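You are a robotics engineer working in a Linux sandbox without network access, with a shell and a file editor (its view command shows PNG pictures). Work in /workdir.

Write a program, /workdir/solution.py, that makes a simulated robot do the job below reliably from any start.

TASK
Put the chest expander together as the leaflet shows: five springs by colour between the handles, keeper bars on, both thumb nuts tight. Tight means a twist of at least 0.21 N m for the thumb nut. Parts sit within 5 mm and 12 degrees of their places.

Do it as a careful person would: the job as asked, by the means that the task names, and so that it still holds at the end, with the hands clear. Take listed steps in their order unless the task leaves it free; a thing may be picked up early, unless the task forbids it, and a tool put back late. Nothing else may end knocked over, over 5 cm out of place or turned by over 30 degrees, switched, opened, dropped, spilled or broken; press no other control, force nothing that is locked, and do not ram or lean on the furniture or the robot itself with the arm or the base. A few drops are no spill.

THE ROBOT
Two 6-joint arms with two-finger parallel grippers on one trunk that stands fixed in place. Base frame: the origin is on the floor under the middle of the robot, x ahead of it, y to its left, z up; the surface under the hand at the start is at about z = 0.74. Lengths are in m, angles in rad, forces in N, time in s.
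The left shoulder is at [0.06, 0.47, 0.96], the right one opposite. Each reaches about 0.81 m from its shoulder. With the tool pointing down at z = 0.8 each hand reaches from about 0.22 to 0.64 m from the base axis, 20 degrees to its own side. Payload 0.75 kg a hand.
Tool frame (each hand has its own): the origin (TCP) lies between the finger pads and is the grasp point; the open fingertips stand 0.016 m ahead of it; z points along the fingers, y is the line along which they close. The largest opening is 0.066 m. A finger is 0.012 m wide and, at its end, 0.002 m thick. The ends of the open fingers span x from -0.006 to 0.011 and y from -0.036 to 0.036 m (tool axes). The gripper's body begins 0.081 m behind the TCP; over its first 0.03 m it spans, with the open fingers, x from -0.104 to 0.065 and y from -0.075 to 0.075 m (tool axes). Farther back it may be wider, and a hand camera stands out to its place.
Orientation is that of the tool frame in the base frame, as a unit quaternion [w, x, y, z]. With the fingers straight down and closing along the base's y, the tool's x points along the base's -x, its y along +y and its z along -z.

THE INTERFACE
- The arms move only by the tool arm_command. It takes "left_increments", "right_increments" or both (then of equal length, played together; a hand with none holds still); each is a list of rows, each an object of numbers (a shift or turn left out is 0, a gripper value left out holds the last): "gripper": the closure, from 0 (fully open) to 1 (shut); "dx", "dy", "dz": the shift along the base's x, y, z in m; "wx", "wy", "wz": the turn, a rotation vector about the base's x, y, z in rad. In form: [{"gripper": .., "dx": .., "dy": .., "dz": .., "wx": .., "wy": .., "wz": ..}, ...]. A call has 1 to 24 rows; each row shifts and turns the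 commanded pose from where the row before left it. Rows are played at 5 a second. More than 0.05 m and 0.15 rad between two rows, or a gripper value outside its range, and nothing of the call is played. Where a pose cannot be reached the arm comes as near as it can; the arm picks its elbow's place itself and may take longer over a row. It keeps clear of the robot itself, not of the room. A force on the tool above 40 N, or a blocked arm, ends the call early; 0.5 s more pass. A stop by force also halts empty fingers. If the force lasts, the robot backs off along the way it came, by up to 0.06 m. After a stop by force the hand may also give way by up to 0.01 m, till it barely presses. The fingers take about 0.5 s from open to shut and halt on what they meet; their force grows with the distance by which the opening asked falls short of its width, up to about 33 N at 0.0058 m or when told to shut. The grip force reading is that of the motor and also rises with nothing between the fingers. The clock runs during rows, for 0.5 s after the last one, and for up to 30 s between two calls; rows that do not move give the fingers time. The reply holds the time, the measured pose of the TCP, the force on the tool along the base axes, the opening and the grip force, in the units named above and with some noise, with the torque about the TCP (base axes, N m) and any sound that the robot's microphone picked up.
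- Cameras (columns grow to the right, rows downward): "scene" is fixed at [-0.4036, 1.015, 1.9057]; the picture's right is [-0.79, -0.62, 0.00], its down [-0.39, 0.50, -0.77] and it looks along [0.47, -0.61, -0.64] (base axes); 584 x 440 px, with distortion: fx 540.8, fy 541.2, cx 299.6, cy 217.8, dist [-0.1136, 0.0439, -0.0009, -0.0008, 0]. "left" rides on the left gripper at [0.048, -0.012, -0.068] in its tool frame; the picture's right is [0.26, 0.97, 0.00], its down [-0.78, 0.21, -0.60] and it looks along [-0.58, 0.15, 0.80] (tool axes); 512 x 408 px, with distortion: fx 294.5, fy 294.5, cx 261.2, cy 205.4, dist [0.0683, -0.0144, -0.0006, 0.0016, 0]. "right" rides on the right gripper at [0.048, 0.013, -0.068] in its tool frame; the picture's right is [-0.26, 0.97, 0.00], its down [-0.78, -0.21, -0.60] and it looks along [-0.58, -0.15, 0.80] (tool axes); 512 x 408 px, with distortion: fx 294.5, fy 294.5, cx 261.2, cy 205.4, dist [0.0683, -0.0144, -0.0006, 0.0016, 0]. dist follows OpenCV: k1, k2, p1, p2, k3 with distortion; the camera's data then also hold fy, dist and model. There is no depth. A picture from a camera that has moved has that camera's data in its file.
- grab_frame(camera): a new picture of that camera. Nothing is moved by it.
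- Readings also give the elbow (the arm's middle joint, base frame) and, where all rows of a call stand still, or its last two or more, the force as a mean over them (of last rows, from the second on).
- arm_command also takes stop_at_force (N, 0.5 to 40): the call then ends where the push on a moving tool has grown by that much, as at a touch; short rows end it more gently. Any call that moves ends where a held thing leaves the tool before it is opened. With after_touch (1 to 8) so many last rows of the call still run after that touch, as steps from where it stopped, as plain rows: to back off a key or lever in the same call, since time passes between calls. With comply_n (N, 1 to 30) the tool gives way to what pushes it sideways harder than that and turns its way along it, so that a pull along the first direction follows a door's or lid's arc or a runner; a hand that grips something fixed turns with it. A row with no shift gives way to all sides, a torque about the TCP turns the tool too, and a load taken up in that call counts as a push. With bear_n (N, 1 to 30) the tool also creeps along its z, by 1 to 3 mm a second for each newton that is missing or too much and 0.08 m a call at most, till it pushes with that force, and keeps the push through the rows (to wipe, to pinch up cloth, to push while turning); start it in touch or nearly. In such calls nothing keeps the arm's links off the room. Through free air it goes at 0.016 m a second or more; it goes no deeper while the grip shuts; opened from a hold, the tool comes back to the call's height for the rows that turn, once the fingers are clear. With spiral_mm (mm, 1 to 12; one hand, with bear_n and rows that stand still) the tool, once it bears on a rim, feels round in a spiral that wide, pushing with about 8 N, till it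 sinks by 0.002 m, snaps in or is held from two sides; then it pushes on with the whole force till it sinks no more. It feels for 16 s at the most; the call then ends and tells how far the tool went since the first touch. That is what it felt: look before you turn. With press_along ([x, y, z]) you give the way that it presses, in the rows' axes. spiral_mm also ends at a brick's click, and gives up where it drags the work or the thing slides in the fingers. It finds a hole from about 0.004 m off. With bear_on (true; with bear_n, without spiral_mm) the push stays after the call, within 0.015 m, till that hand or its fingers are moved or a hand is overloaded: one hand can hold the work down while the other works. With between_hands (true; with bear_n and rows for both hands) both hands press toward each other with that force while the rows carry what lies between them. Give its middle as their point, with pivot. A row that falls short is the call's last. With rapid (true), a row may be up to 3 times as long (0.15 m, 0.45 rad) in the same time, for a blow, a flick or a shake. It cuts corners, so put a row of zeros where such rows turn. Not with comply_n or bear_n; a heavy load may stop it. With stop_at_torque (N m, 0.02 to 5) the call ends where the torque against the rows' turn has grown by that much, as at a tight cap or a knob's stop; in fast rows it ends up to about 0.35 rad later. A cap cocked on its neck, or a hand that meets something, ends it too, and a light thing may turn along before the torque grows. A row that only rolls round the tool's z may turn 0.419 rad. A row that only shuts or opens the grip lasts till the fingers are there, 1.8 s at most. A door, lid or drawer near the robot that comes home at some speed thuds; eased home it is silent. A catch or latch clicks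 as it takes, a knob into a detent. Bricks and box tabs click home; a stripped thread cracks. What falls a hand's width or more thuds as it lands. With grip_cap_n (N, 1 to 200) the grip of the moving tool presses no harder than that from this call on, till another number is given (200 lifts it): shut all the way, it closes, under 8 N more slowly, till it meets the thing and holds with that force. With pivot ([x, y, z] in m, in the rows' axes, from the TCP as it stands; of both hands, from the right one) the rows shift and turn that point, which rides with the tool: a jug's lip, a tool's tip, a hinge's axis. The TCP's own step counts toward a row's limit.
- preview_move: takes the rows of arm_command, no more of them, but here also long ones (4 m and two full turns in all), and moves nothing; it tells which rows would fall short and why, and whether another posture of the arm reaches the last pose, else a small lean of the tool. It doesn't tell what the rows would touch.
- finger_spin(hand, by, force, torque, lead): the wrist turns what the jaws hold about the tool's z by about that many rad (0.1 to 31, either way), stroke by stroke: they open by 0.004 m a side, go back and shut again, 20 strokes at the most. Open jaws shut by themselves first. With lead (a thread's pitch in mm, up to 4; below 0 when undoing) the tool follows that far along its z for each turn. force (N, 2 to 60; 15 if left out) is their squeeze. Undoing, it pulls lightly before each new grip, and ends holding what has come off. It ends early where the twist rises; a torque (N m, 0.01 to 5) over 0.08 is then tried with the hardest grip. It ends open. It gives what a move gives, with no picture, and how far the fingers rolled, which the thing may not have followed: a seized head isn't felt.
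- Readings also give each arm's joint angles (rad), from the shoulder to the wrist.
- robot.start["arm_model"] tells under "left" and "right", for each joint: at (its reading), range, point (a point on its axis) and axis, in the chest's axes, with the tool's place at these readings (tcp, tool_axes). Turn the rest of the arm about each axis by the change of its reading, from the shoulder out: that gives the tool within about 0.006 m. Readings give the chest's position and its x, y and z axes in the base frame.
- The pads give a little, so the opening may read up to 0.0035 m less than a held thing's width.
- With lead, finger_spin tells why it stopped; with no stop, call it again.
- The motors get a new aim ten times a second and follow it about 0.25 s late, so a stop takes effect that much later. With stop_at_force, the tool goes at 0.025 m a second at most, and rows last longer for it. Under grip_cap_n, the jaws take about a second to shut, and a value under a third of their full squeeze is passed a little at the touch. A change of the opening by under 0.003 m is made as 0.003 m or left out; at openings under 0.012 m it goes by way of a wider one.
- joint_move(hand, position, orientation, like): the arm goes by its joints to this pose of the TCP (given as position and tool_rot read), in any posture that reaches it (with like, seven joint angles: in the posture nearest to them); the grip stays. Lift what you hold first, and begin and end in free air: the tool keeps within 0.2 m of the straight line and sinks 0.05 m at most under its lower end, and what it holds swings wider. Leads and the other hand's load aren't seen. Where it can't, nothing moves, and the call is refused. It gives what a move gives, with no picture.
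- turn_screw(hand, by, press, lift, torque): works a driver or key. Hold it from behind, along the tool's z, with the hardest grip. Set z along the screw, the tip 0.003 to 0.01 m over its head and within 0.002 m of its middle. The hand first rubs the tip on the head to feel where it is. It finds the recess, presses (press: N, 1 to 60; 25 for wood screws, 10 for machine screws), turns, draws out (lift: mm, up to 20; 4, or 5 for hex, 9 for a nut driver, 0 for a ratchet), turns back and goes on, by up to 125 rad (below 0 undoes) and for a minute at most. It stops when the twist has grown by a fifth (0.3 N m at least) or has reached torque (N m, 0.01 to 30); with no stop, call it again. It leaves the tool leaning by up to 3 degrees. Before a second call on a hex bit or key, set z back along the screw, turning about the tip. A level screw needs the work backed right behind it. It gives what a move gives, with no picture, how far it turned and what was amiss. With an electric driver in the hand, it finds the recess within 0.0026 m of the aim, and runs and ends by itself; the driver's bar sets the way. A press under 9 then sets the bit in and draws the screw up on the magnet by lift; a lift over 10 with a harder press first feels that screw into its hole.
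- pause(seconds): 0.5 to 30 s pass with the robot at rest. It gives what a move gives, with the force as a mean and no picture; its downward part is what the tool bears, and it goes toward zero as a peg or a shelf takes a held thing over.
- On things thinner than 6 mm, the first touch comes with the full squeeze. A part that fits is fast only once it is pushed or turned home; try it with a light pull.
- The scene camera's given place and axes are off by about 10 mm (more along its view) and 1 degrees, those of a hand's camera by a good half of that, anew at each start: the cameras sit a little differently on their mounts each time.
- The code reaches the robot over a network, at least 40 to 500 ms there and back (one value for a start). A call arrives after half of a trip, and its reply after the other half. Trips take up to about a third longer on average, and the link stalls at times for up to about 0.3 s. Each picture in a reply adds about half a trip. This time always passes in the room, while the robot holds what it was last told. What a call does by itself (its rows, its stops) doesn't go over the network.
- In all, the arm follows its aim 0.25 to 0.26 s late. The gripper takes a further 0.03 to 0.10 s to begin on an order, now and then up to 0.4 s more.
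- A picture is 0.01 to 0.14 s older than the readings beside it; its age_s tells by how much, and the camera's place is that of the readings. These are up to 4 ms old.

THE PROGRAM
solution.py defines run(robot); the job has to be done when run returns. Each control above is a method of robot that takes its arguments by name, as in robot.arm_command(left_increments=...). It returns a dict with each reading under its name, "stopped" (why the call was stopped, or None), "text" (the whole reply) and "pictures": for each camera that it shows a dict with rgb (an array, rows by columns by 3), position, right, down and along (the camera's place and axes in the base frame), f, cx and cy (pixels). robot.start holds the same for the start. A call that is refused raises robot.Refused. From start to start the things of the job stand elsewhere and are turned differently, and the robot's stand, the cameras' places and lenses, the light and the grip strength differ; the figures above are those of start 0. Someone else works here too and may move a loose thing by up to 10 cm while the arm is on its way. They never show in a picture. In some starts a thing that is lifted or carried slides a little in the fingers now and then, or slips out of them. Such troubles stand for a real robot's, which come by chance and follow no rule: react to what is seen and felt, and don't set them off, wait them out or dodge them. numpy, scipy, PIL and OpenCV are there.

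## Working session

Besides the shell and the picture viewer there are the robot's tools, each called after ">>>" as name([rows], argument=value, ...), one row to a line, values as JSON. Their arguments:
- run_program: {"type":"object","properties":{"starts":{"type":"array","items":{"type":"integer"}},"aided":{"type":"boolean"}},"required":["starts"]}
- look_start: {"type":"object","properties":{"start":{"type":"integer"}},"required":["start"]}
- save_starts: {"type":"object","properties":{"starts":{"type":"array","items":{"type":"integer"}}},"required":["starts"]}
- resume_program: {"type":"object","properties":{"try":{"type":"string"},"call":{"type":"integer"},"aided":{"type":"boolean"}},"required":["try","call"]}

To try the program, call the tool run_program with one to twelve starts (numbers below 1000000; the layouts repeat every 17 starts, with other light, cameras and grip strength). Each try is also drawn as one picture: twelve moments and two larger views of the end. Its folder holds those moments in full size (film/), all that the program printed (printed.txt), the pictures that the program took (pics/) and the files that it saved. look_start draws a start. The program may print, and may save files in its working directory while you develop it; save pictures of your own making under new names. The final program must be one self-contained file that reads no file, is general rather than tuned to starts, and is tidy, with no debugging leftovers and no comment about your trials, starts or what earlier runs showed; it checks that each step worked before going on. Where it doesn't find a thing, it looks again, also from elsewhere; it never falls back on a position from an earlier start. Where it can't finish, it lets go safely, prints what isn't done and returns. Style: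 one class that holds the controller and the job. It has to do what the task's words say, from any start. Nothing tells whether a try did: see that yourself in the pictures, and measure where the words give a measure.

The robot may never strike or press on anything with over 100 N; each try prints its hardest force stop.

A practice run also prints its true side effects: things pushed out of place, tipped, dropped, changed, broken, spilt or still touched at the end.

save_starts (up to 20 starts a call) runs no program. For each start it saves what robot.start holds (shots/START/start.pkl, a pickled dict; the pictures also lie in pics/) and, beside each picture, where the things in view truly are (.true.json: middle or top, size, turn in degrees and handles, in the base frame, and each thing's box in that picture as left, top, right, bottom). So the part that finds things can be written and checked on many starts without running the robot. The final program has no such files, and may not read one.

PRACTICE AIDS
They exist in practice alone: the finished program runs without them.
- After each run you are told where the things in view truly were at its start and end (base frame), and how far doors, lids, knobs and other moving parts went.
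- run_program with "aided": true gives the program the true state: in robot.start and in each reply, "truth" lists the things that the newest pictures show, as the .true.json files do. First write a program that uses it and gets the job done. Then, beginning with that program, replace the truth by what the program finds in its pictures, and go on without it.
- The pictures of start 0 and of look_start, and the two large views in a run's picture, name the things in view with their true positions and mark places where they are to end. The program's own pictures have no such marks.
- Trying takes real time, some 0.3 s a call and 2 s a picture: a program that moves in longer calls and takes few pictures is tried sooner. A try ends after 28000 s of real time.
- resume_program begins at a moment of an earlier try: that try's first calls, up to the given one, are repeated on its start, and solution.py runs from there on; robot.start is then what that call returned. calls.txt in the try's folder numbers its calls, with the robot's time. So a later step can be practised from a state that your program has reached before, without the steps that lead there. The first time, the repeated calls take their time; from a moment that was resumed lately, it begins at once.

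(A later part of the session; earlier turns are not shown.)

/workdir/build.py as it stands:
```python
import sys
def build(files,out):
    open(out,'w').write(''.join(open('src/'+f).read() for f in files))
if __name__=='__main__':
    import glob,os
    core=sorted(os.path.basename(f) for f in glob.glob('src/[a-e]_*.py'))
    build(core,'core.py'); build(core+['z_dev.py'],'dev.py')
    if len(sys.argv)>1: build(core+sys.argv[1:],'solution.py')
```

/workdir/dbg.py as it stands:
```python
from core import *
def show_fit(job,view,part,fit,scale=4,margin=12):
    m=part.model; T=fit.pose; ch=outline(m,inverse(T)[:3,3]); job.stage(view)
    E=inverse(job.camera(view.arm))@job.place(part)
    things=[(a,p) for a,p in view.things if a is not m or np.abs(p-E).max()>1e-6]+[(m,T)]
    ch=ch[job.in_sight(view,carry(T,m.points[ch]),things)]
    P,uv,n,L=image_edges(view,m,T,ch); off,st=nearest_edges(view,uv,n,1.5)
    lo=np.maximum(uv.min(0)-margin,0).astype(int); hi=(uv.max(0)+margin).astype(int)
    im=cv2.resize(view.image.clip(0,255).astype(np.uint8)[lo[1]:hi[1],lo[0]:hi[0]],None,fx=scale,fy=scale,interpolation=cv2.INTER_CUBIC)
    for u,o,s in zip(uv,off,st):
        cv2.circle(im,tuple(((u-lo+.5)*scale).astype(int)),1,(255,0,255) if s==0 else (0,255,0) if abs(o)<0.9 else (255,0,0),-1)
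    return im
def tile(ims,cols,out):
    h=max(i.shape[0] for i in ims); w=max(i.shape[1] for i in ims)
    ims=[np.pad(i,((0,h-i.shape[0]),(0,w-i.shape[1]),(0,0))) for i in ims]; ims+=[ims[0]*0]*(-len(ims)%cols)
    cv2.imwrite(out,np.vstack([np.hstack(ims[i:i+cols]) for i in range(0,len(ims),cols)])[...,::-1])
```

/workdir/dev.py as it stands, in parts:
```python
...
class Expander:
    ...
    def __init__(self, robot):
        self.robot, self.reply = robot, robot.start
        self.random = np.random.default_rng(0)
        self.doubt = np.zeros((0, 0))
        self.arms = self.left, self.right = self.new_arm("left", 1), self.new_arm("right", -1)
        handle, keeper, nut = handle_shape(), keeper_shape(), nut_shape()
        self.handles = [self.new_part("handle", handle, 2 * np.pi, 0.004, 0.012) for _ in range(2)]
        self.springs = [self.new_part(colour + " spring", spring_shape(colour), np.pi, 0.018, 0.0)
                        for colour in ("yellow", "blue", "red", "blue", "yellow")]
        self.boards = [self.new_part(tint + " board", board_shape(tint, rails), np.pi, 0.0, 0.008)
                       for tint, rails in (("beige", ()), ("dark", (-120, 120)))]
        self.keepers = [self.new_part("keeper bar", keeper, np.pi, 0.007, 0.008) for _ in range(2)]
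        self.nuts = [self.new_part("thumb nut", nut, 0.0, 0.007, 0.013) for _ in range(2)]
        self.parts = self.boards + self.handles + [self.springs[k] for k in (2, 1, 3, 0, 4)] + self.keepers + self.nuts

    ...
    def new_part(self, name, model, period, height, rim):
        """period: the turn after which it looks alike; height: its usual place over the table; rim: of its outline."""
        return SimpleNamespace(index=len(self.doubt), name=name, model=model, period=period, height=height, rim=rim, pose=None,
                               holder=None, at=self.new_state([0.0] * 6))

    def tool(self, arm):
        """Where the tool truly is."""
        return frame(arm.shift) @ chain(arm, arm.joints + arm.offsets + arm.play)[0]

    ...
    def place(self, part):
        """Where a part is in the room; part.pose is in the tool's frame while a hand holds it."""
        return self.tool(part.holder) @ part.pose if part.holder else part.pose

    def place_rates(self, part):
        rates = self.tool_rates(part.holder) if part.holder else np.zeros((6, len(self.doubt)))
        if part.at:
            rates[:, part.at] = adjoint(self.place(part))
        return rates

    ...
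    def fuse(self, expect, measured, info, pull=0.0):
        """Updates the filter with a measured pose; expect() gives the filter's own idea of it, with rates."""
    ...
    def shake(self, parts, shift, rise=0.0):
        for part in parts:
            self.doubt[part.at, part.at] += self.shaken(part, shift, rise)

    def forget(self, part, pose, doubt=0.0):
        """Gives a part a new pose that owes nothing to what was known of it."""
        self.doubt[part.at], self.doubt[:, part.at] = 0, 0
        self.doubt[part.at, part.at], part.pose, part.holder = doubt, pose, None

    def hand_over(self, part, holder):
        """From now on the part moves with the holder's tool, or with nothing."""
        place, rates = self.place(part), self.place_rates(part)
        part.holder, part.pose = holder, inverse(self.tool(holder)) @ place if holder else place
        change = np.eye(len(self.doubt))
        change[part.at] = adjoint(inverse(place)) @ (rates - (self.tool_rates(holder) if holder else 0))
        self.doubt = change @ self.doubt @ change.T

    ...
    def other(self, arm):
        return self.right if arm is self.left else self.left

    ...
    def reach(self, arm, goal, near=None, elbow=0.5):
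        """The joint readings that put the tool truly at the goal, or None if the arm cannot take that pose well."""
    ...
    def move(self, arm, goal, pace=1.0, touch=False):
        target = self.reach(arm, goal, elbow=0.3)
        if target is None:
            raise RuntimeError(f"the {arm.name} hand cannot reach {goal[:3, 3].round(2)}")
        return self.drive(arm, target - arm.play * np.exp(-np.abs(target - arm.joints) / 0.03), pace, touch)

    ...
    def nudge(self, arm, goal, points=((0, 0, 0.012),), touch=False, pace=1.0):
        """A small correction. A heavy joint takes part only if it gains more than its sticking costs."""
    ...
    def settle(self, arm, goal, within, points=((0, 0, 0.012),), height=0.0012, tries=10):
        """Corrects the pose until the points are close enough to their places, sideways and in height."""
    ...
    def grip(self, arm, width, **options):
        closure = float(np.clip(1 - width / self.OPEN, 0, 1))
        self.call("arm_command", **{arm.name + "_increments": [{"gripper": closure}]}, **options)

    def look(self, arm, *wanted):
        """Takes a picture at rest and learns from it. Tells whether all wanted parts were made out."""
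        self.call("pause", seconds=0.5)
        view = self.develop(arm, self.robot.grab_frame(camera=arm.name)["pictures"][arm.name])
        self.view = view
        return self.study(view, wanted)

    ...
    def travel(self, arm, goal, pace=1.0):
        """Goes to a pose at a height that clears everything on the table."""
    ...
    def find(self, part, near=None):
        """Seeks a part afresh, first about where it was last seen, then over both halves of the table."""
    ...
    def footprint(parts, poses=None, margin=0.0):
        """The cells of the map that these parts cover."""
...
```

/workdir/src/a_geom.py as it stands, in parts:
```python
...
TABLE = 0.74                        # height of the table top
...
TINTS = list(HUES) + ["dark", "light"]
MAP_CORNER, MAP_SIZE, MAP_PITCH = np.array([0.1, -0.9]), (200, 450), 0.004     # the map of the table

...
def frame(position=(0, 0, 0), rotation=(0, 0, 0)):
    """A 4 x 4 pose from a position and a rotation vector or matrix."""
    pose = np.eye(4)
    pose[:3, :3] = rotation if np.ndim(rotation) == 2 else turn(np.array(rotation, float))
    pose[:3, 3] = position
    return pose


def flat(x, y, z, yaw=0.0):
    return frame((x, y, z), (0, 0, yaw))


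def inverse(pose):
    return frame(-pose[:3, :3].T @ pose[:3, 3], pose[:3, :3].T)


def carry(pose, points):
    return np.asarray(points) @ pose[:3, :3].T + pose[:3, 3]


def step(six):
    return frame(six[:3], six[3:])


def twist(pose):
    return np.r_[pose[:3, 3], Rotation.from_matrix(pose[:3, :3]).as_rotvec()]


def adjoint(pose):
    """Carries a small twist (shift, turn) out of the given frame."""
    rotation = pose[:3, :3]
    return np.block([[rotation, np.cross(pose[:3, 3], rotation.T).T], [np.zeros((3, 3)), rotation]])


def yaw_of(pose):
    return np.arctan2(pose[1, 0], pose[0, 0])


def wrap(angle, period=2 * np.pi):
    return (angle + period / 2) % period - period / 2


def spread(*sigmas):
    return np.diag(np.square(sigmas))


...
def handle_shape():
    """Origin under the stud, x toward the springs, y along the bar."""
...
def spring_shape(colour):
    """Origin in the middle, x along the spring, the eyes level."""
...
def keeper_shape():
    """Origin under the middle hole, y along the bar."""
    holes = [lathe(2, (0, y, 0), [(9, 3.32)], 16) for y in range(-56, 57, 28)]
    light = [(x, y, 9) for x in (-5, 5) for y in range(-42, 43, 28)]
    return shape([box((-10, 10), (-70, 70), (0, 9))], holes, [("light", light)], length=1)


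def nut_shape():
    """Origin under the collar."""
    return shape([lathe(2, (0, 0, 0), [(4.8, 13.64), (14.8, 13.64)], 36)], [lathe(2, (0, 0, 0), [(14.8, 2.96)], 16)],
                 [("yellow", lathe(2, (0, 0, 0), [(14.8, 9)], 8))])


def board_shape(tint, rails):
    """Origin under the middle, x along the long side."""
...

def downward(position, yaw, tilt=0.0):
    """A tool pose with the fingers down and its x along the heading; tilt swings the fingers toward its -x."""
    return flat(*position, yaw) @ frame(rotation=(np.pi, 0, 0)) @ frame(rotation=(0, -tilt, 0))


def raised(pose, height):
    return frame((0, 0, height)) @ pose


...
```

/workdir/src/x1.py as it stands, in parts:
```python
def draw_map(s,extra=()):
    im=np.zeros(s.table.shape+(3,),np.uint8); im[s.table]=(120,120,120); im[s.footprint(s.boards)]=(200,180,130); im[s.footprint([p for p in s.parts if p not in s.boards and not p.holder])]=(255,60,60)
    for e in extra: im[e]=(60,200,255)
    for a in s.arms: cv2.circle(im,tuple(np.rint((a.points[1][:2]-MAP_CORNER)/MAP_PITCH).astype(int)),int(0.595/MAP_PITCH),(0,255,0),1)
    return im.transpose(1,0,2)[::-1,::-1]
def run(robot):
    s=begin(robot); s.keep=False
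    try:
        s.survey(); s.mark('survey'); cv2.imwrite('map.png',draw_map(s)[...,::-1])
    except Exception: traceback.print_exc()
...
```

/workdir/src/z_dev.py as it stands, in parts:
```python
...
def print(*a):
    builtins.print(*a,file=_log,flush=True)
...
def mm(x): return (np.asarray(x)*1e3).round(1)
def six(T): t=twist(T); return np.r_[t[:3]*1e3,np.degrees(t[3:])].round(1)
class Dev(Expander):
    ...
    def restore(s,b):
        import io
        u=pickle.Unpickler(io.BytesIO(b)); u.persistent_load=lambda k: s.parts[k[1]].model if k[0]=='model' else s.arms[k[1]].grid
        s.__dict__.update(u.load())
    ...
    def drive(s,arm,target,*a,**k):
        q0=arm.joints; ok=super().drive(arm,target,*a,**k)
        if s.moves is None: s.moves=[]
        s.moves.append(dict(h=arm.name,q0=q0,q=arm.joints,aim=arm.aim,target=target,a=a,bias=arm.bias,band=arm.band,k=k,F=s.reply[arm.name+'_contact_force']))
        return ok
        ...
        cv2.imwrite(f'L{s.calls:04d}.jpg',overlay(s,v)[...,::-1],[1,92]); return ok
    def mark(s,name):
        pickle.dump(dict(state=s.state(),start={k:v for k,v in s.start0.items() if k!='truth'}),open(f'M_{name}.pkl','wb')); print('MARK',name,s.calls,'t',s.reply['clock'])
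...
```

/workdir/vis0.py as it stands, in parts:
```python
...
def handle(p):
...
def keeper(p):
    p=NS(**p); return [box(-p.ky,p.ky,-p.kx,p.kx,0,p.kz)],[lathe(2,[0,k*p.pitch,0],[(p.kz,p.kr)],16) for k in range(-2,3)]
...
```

View /workdir/tmp/a.png

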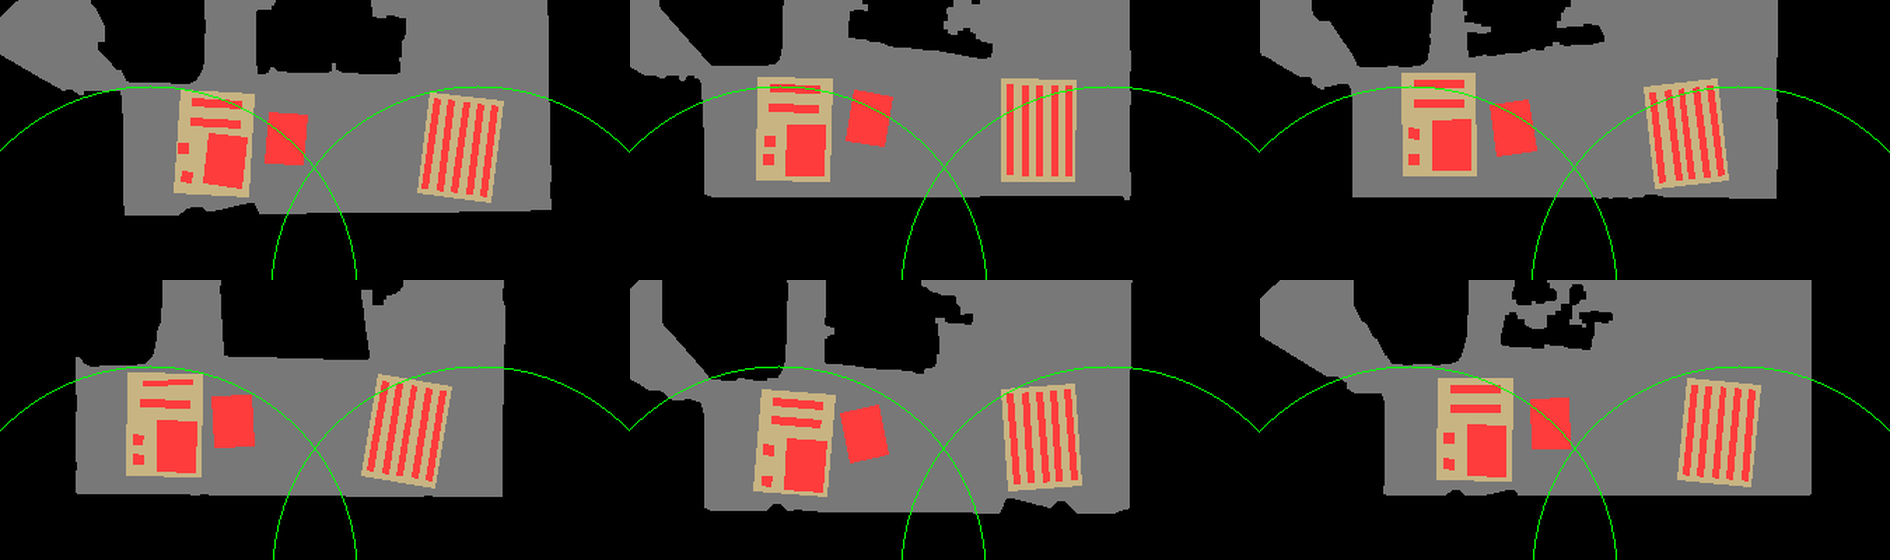

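```bash
cd /workdir; export OMP_NUM_THREADS=1 OPENBLAS_NUM_THREADS=1; python3 - <<'EOF'
s=open('src/a_geom.py').read()
s=s.replace('''def downward(position, yaw, tilt=0.0):
    """A tool pose with the fingers down and its x along the heading; tilt swings the fingers toward its -x."""
    return flat(*position, yaw) @ frame(rotation=(np.pi, 0, 0)) @ frame(rotation=(0, -tilt, 0))
''','''def downward(position, yaw, tilt=0.0, lean=0.0):
    """A tool pose with the fingers down and its x along the heading. They tilt toward its -x and lean sideways."""
    return flat(*position, yaw) @ frame(rotation=(np.pi + lean, 0, 0)) @ frame(rotation=(0, -tilt, 0))


def strain(arm, poses):
    """A quick measure of how hard these tool poses are for an arm, there and somewhat higher; infinite if too hard."""
    wrist = poses[..., :3, 3] - 0.2 * poses[..., :3, 2] - arm.points[1] - arm.shift
    radius = np.hypot(wrist[..., 0], wrist[..., 1])
    stretch = np.hypot(radius, np.maximum(np.abs(wrist[..., 2]), np.abs(wrist[..., 2] + 0.08)))
    roll = np.abs(wrap(np.arctan2(poses[..., 1, 0], poses[..., 0, 0]) - np.arctan2(wrist[..., 1], wrist[..., 0]) + np.pi))
    cost = np.maximum(stretch - 0.56, 0) * 8 + np.maximum(0.3 - radius, 0) * 5 + 0.02 * roll ** 2
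    return np.where((stretch < 0.596) & (radius > 0.2) & (roll < 2.75), cost, np.inf)


def holds(places, leans=(0, 0.15, -0.15, 0.28, -0.28)):
    """Tool poses in a part's frame. A place is (middle of the fingertips, heading, width, cost)."""
    found = []
    for (tip, yaw, width, cost), tilt, lean in itertools.product(places, (0, 0.17, 0.32, 0.45, -0.17, -0.32), leans):
        pose = downward(np.array(tip) * 1e-3 + (0, 0, 0.004 * abs(tilt) + 0.008 * abs(lean)), yaw, tilt, lean) @ frame(-TIP)
        found.append(SimpleNamespace(pose=pose, width=width * 1e-3, tilt=tilt, lean=lean,
                                     cost=cost + abs(tilt) * (1.5 if tilt < 0 else 1) + 4 * abs(lean)))
    return found


def inside(model, points, grow):
    return any(((points @ planes[:, :3].T + planes[:, 3]).max(1) < grow).any() for planes in model.planes)
''')
s=s.replace('''MAP_CORNER,''','''TIP = np.array([0.004, 0, 0.016])   # the middle between the fingertips in the tool frame
MAP_CORNER,''',1)
open('src/a_geom.py','w').write(s)
s=open('src/b_filter.py').read()
a=s.index('        handle, keeper, nut = handle_shape()'); b=s.index('        self.parts = ')
s=s[:a]+'''        handle, keeper, nut, quarter = handle_shape(), keeper_shape(), nut_shape(), np.pi / 2
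        handle.holds = holds([((x, y, z), yaw, width, cost) for yaw in (quarter, -quarter) for x, y, z, width, cost in (
            (0, 14, 3, 23.2, 0), (0, -14, 3, 23.2, 0), (-85, 0, 9, 25.6, 0.15))], leans=(0, 0.15, -0.15))
        keeper.holds = holds([((0, -14 * side, 2.5), side * quarter, 20, 0) for side in (1, -1)])
        nut.holds = holds([((0.004 * np.cos(yaw) * 1e3, 0.004 * np.sin(yaw) * 1e3, 6.5), yaw, 27.2, 0)
                           for yaw in np.arange(12) * np.pi / 6], leans=[0])
        self.handles = [self.new_part("handle", handle, 2 * np.pi, 0.004, 0.012) for _ in range(2)]
        self.springs = [self.new_part(colour + " spring", spring_shape(colour), np.pi, 0.018, 0.0)
                        for colour in ("yellow", "blue", "red", "blue", "yellow")]
        for spring in self.springs:
            spring.model.holds = holds([((x, 0, -3.5), yaw, 12.9, 0) for x, yaw in ((90, 0), (-90, np.pi))], leans=[0])
        self.boards = [self.new_part(tint + " board", board_shape(tint, rails), np.pi, 0.0, 0.008)
                       for tint, rails in (("beige", ()), ("dark", (-120, 120)))]
        self.keepers = [self.new_part("keeper bar", keeper, np.pi, 0.007, 0.008) for _ in range(2)]
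        self.nuts = [self.new_part("thumb nut", nut, 0.0, 0.007, 0.013) for _ in range(2)]
'''+s[b:]
open('src/b_filter.py','w').write(s)
EOF
cat > src/e_handle.py <<'EOF'
    # ------------------------------------------------------------------- taking and laying down

    @staticmethod
    def level(pose):
        return flat(*pose[:3, 3], yaw_of(pose))

    def grasp_frame(self, part):
        """The part's pose as the holds are reckoned from it: a spring's roll does not count."""
        if part not in self.springs:
            return part.pose
        return self.level(part.pose) @ frame(rotation=(0, -np.arcsin(part.pose[2, 0]), 0))

    @staticmethod
    def alike(part, pose):
        """All poses in which the part would lie just as in this one."""
        return [pose @ flat(0, 0, 0, yaw) for yaw in np.arange(0, 6.2, part.period or np.pi / 6)]

    def crowded(self, part, tool, width):
        """Whether the opened fingers would meet another part."""
        points = np.array([(x * (1 + rise / 25), side * (width / 2 + thick * (0.002 + rise * 4.5e-4)), 0.016 - rise * 1e-3)
                           for x in (-0.004, 0.003, 0.01) for side in (1, -1) for thick in (0, 1) for rise in (0, 6, 12, 20, 30)])
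        return any(inside(other.model, carry(inverse(other.pose) @ tool, points), 5e-4) for other in self.parts
                   if other is not part and other not in self.boards and other.pose is not None and not other.holder)

    def ways(self, arm, part, start, goal):
        """The cost of each hold for carrying a part from start to goal, and the goal's best form for it."""
        poses = np.array([hold.pose for hold in part.model.holds])
        goals = self.alike(part, goal)
        there = np.array([strain(arm, goal @ poses) for goal in goals])
        costs = np.array([hold.cost for hold in part.model.holds]) + strain(arm, start @ poses) + there.min(0)
        return costs, [goals[k] for k in there.argmin(0)]

    def best_way(self, part, goal, arms, suits=lambda hold: True):
        """Arm, hold and goal for one carry, or None if no single arm can do it."""
        start, options = self.grasp_frame(part), []
        for arm in arms:
            costs, goals = self.ways(arm, part, start, goal)
            options += [(cost, arm, hold, end) for cost, hold, end in zip(costs, part.model.holds, goals)
                        if cost < np.inf and suits(hold)]
        for cost, arm, hold, end in sorted(options, key=lambda option: option[0]):
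            if all(self.reach(arm, raised(pose @ hold.pose, rise), elbow=0.42) is not None
                   for pose in (start, end) for rise in (0, 0.08)) and not self.crowded(part, start @ hold.pose, hold.width + 0.008):
                return SimpleNamespace(cost=cost, arm=arm, hold=hold, goal=end)
        return None

    def free_poses(self, model, height, ignored, yaws, rank, margin, count=12):
        """For each heading, the best-ranked places where a model fits on the bare table."""
        others = [part for part in self.parts if part not in ignored and part.pose is not None and not part.holder]
        free = (self.table & ~self.footprint(others, margin=margin)).astype(np.uint8)
        for yaw in yaws:
            (x0, y0, _), (x1, y1, _) = model.low, model.high
            corners = carry(flat(0, 0, 0, yaw), [(x0, y0, 0), (x1, y0, 0), (x1, y1, 0), (x0, y1, 0)])[:, :2] / MAP_PITCH
            half = int(np.abs(corners).max()) + 1
            kernel = cv2.fillConvexPoly(np.zeros((2 * half + 1,) * 2, np.uint8), np.rint(corners + half).astype(np.int32), 1)
            places = MAP_CORNER + MAP_PITCH * np.argwhere(cv2.erode(free, kernel, borderValue=0))[:, ::-1]
            for k in np.argsort(rank(places, yaw))[:count * 4:4]:
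                yield flat(*places[k], height, yaw)

    def distance(self, arm, places):
        return np.linalg.norm(places - arm.points[1][:2], axis=-1)

    def stopover(self, part, goal, last):
        """A way to a free place from which the last arm can take the part on to its goal."""
        start = self.grasp_frame(part)
        first = min(self.arms, key=lambda arm: self.distance(arm, start[:2, 3]))
        padded = SimpleNamespace(low=part.model.low - 0.008, high=part.model.high + 0.008)
        options = []
        for pose in self.free_poses(padded, TABLE + (0.0075 if part in self.springs else 0), [part],
                                    np.arange(0, part.period or 0.1, np.pi / 6),
                                    lambda places, yaw: np.maximum(np.maximum(self.distance(first, places), self.distance(last, places)), 0.5)
                                    + 0.05 * np.linalg.norm(places - start[:2, 3], axis=1), 0.015):
            options.append((self.ways(first, part, start, pose)[0].min() + self.ways(last, part, pose, goal)[0].min(), pose))
        for cost, pose in sorted(options, key=lambda option: option[0])[:8]:
            way = cost < np.inf and self.best_way(part, pose, [first])
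            if way:
                return way
        raise RuntimeError(f"a {part.name} is out of reach")

    def pick(self, arm, part, hold, margin=0.006, within=0.001):
        """Takes a part by the given hold. False if it was not as expected or did not come along."""
        goal = self.grasp_frame(part) @ hold.pose
        self.grip(arm, self.OPEN)
        for rise in (0.08, 0.022):
            self.travel(arm, raised(goal, rise))
            if not self.look(arm, part):
                self.travel(arm, raised(goal, 0.08))
                self.find(part, part.pose[:3, 3])
                return False
            before, goal = goal, self.grasp_frame(part) @ hold.pose
            if np.abs(twist(inverse(before) @ goal) / ([0.012] * 3 + [0.12] * 3)).max() > 1:
                return False
            self.grip(arm, hold.width + (0.024 if rise > 0.05 else 2 * margin))
        self.settle(arm, raised(goal, 0.018), 0.0015, height=0.003)
        self.move(arm, raised(goal, 0.003))
        self.settle(arm, goal, within, height=0.001, tries=5)
        self.grip(arm, 0.0)
        self.report("gripped", part, mm(arm.width), six(inverse(goal) @ self.tool(arm)))
        if not -0.005 < arm.width - hold.width < 0.003:
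            self.grip(arm, hold.width + 2 * margin)
            self.shake([part], 0.003, 0.001)
            self.move(arm, raised(goal, 0.05))
            return False
        self.take_up(arm, part, hold)
        self.move(arm, raised(self.tool(arm), 0.035), pace=0.4)
        return self.still_held(arm)

    def take_up(self, arm, part, hold):
        """The shut fingers have centred the part and squared it to their faces."""
        off = twist(frame(-TIP) @ inverse(self.tool(arm)) @ self.grasp_frame(part) @ hold.pose @ frame(TIP))
        pose = frame(TIP) @ step(-off * (0, 1, 0, 0, 0, part.period > 0)) @ frame(-TIP) @ inverse(self.tool(arm)) @ part.pose
        self.forget(part, pose)
        part.holder, arm.part, arm.hold = arm, part, hold
        self.slip(arm, 1.0)

    def slip(self, arm, amount):
        """Adds the doubt of a part that may have slid between the fingers."""
        part = arm.part
        lever = adjoint(inverse(part.pose) @ frame(TIP))
        self.doubt[part.at, part.at] += lever @ spread(0.001, 0.0004, 0.001, 0.03, 0.03, 0.012) @ lever.T * amount ** 2

    def still_held(self, arm):
        """Checks by the opening and by a picture that the part is in the hand, and learns how it sits there."""
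        part = arm.part
        if arm.width > arm.hold.width - 0.006 and self.look(arm, part):
            self.report("held", part, mm(arm.width), six(part.pose @ arm.hold.pose))
            return True
        near = self.place(part)[:3, 3]
        self.grip(arm, self.OPEN)
        arm.part = None
        self.find(part, np.r_[near[:2], TABLE])
        return False

    def let_go(self, arm, margin=0.005):
        part = arm.part
        self.hand_over(part, None)
        self.grip(arm, arm.width + 2 * margin)
        arm.part = None
        self.shake([part], 0.0008, 0.001)

    def lay(self, arm, goal, within=0.002):
        """Lays the held part on the table; goal() tells where."""
        part = arm.part
        self.travel(arm, raised(goal() @ inverse(part.pose), 0.04), pace=0.7)
        if not self.still_held(arm):
            return False
        points = carry(part.pose, [(0, part.model.low[1], 0), (0, part.model.high[1], 0)])
        self.move(arm, raised(goal() @ inverse(part.pose), 0.006), pace=0.5)
        self.settle(arm, raised(goal() @ inverse(part.pose), 0.002), within, points)
        self.nudge(arm, raised(goal() @ inverse(part.pose), -0.0015), points, touch=True)
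        self.report("laid", part, six(inverse(goal()) @ self.place(part)), self.reply[arm.name + "_contact_force"])
        self.let_go(arm)
        self.rests(part, goal()[2, 3])
        self.move(arm, raised(self.tool(arm), 0.03), pace=0.5)
        self.grip(arm, self.OPEN)
        self.move(arm, raised(self.tool(arm), 0.05))
        seen = self.look(arm, part)
        self.report("lies", part, six(inverse(goal()) @ self.place(part)))
        return seen

    def rests(self, part, height):
        """Tells the filter that a part lies level at this height."""
        self.shake([part], 0.0, 0.002)
        self.fuse(lambda: (part.pose, adjoint(inverse(part.pose)) @ self.place_rates(part)),
                  flat(*part.pose[:2, 3], height, yaw_of(part.pose)), spread(0, 0, 1 / 0.0002, 1 / 0.002, 1 / 0.002, 0))

    def off(self, part, goal):
        """How far the rim of a part is from where the goal would have it."""
        corners = np.array(list(itertools.product(*zip(part.model.low, part.model.high))))
        if not part.period:
            return np.linalg.norm(part.pose[:3, 3] - goal[:3, 3])
        return min(np.linalg.norm(carry(part.pose, corners) - carry(pose, corners), axis=1).max()
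                   for pose in self.alike(part, goal))

    def bring(self, part, goal, arm, within):
        """Brings a part to a place on the table, by way of a stopover where one arm cannot do it."""
        for _ in range(8):
            if self.off(part, goal()) < within:
                return
            way = self.best_way(part, goal(), [arm])
            if way and way.cost < 1:
                turned = inverse(goal()) @ way.goal
                if self.pick(arm, part, way.hold):
                    self.lay(arm, lambda: goal() @ turned, min(within / 3, 0.002))
            else:
                way = self.stopover(part, goal(), arm)
                self.report("stopover", part, way.arm.name, six(way.goal), way.hold.tilt, way.hold.lean)
                if self.pick(way.arm, part, way.hold):
                    self.lay(way.arm, lambda: way.goal)
        raise RuntimeError(f"a {part.name} could not be brought to its place")

    def choose_site(self):
        """The middle of the expander, x toward the left handle: on bare table, each stud well within an arm's reach."""
        outline_ = SimpleNamespace(low=np.array([-0.218, -0.066, 0]), high=np.array([0.218, 0.066, 0]))
        ignored = self.handles + self.keepers + self.nuts + self.springs

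        def rank(places, yaw):
            half = 0.12 * np.array([np.cos(yaw), np.sin(yaw)])
            far = np.maximum(self.distance(self.left, places + half), self.distance(self.right, places - half))
            return np.maximum(far, 0.53) + 0.03 * abs(yaw - np.pi / 2) + 0.05 * far

        options = [(rank(pose[:2, 3], yaw_of(pose)) - 2 * margin, pose) for margin in (0.012, 0.008, 0.004)
                   for pose in self.free_poses(outline_, TABLE, ignored, np.radians(np.arange(30, 151, 3)), rank, margin, 1)]
        if not options:
            raise RuntimeError("there is no room on the table")
        return min(options, key=lambda option: option[0])[1]

    def parking(self, part, arm):
        """A free place beside the work, well within an arm's reach."""
        def rank(places, yaw):
            aside = np.linalg.norm(places - self.site[:2, 3], axis=1)
            return np.abs(self.distance(arm, places) - 0.42) + 0.1 * aside + 10 * np.maximum(0.3 - aside, 0)

        padded = SimpleNamespace(low=part.model.low - 0.02, high=part.model.high + 0.02)
        return next(self.free_poses(padded, TABLE, [part], [np.pi / 2], rank, 0.01))

    def report(self, *args):
        pass

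EOF
python3 - <<'EOF'
s=open('/workdir/src/z_dev.py').read()
s=s.replace("    def mark(s,name):","    def report(s,what,part,*a): print(s.calls,what,part.name,*a)\n    def mark(s,name):")
s+='''def draw_map(s,extra=()):
    im=np.zeros(s.table.shape+(3,),np.uint8); im[s.table]=(120,120,120); im[s.footprint(s.boards)]=(200,180,130); im[s.footprint([p for p in s.parts if p not in s.boards and not p.holder])]=(255,60,60)
    for e in extra: im[e]=im[e]//2+np.array((30,100,127),np.uint8)
    for a in s.arms: cv2.circle(im,tuple(np.rint((a.points[1][:2]-MAP_CORNER)/MAP_PITCH).astype(int)),int(0.595/MAP_PITCH),(0,255,0),1)
    return im.transpose(1,0,2)[::-1,::-1]
def load(path):
    d=pickle.load(open(path,'rb')); st=d.get('start') or pickle.load(open(path.rsplit('/',1)[0]+'/start.pkl','rb'))
    job=Dev(SimpleNamespace(start=st)); job.restore(d['state']); job.keep=False; return job,d
'''
open('/workdir/src/z_dev.py','w').write(s)
EOF
python3 build.py; cat > t4.py <<'EOF'
from dev import *
from dbg import tile
ims=[]
for k in (0,1,2,4,7,9):
    s,_=load(f'runs/009_start{k}/M_survey.pkl'); t=time.time()
    s.site=s.choose_site(); ex=[s.footprint([SimpleNamespace(model=SimpleNamespace(low=np.array([-0.218, -0.072, 0]), high=np.array([0.218, 0.072, 0])))],[s.site])]
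    A,B=sorted(s.handles,key=lambda p:p.pose[1,3]); gA=s.site@flat(0.12,0,0,np.pi); gB=s.site@flat(-0.12,0,0,0)
    w=s.best_way(A,gA,[s.left]); A.pose=gA
    o=[w and round(w.cost,2)]
    for p,g in((B,gB),(s.keepers[0],None),(s.nuts[0],None)):
        if g is None: g=s.parking(p,s.right)
        w=s.stopover(p,g,s.right); ex+=[s.footprint([p],[w.goal]),s.footprint([p],[g])]; o.append((round(w.cost,2),w.hold.tilt,w.hold.lean)); p.pose=g
    print(k,six(s.site),*o,round(time.time()-t,1)); ims.append(cv2.resize(draw_map(s,ex),None,fx=1.3,fy=1.3))
tile(ims,3,'tmp/a.png')
EOF
python3 t4.py
```

```text
0 [360. -60. 740.   0.   0.  90.] 0.28 (np.float64(0.06), 0, 0) (np.float64(0.41), 0.17, 0) (np.float64(0.0), 0, 0) 1.4
1 [408.  72. 740.   0.   0.  90.] 0.11 (np.float64(0.13), 0, 0) (np.float64(0.28), 0, 0) (np.float64(0.0), 0, 0) 1.4
2 [408.  16. 740.   0.   0.  90.] 0.17 (np.float64(0.13), 0, 0) (np.float64(0.81), 0, -0.15) (np.float64(0.0), 0, 0) 1.4
4 [352.  88. 740.   0.   0.  90.] 0.02 (np.float64(0.08), 0, 0) (np.float64(0.08), 0, 0) (np.float64(0.0), 0, 0) 1.4
7 [304.  56. 740.   0.   0.  90.] 0.03 (np.float64(0.02), 0, 0) (np.float64(0.07), 0, 0) (np.float64(0.0), 0, 0) 1.4
9 [356. -56. 740.   0.   0.  90.] 0.24 (np.float64(0.05), 0, 0) (np.float64(0.25), 0.17, 0) (np.float64(0.0), 0, 0) 1.4
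```

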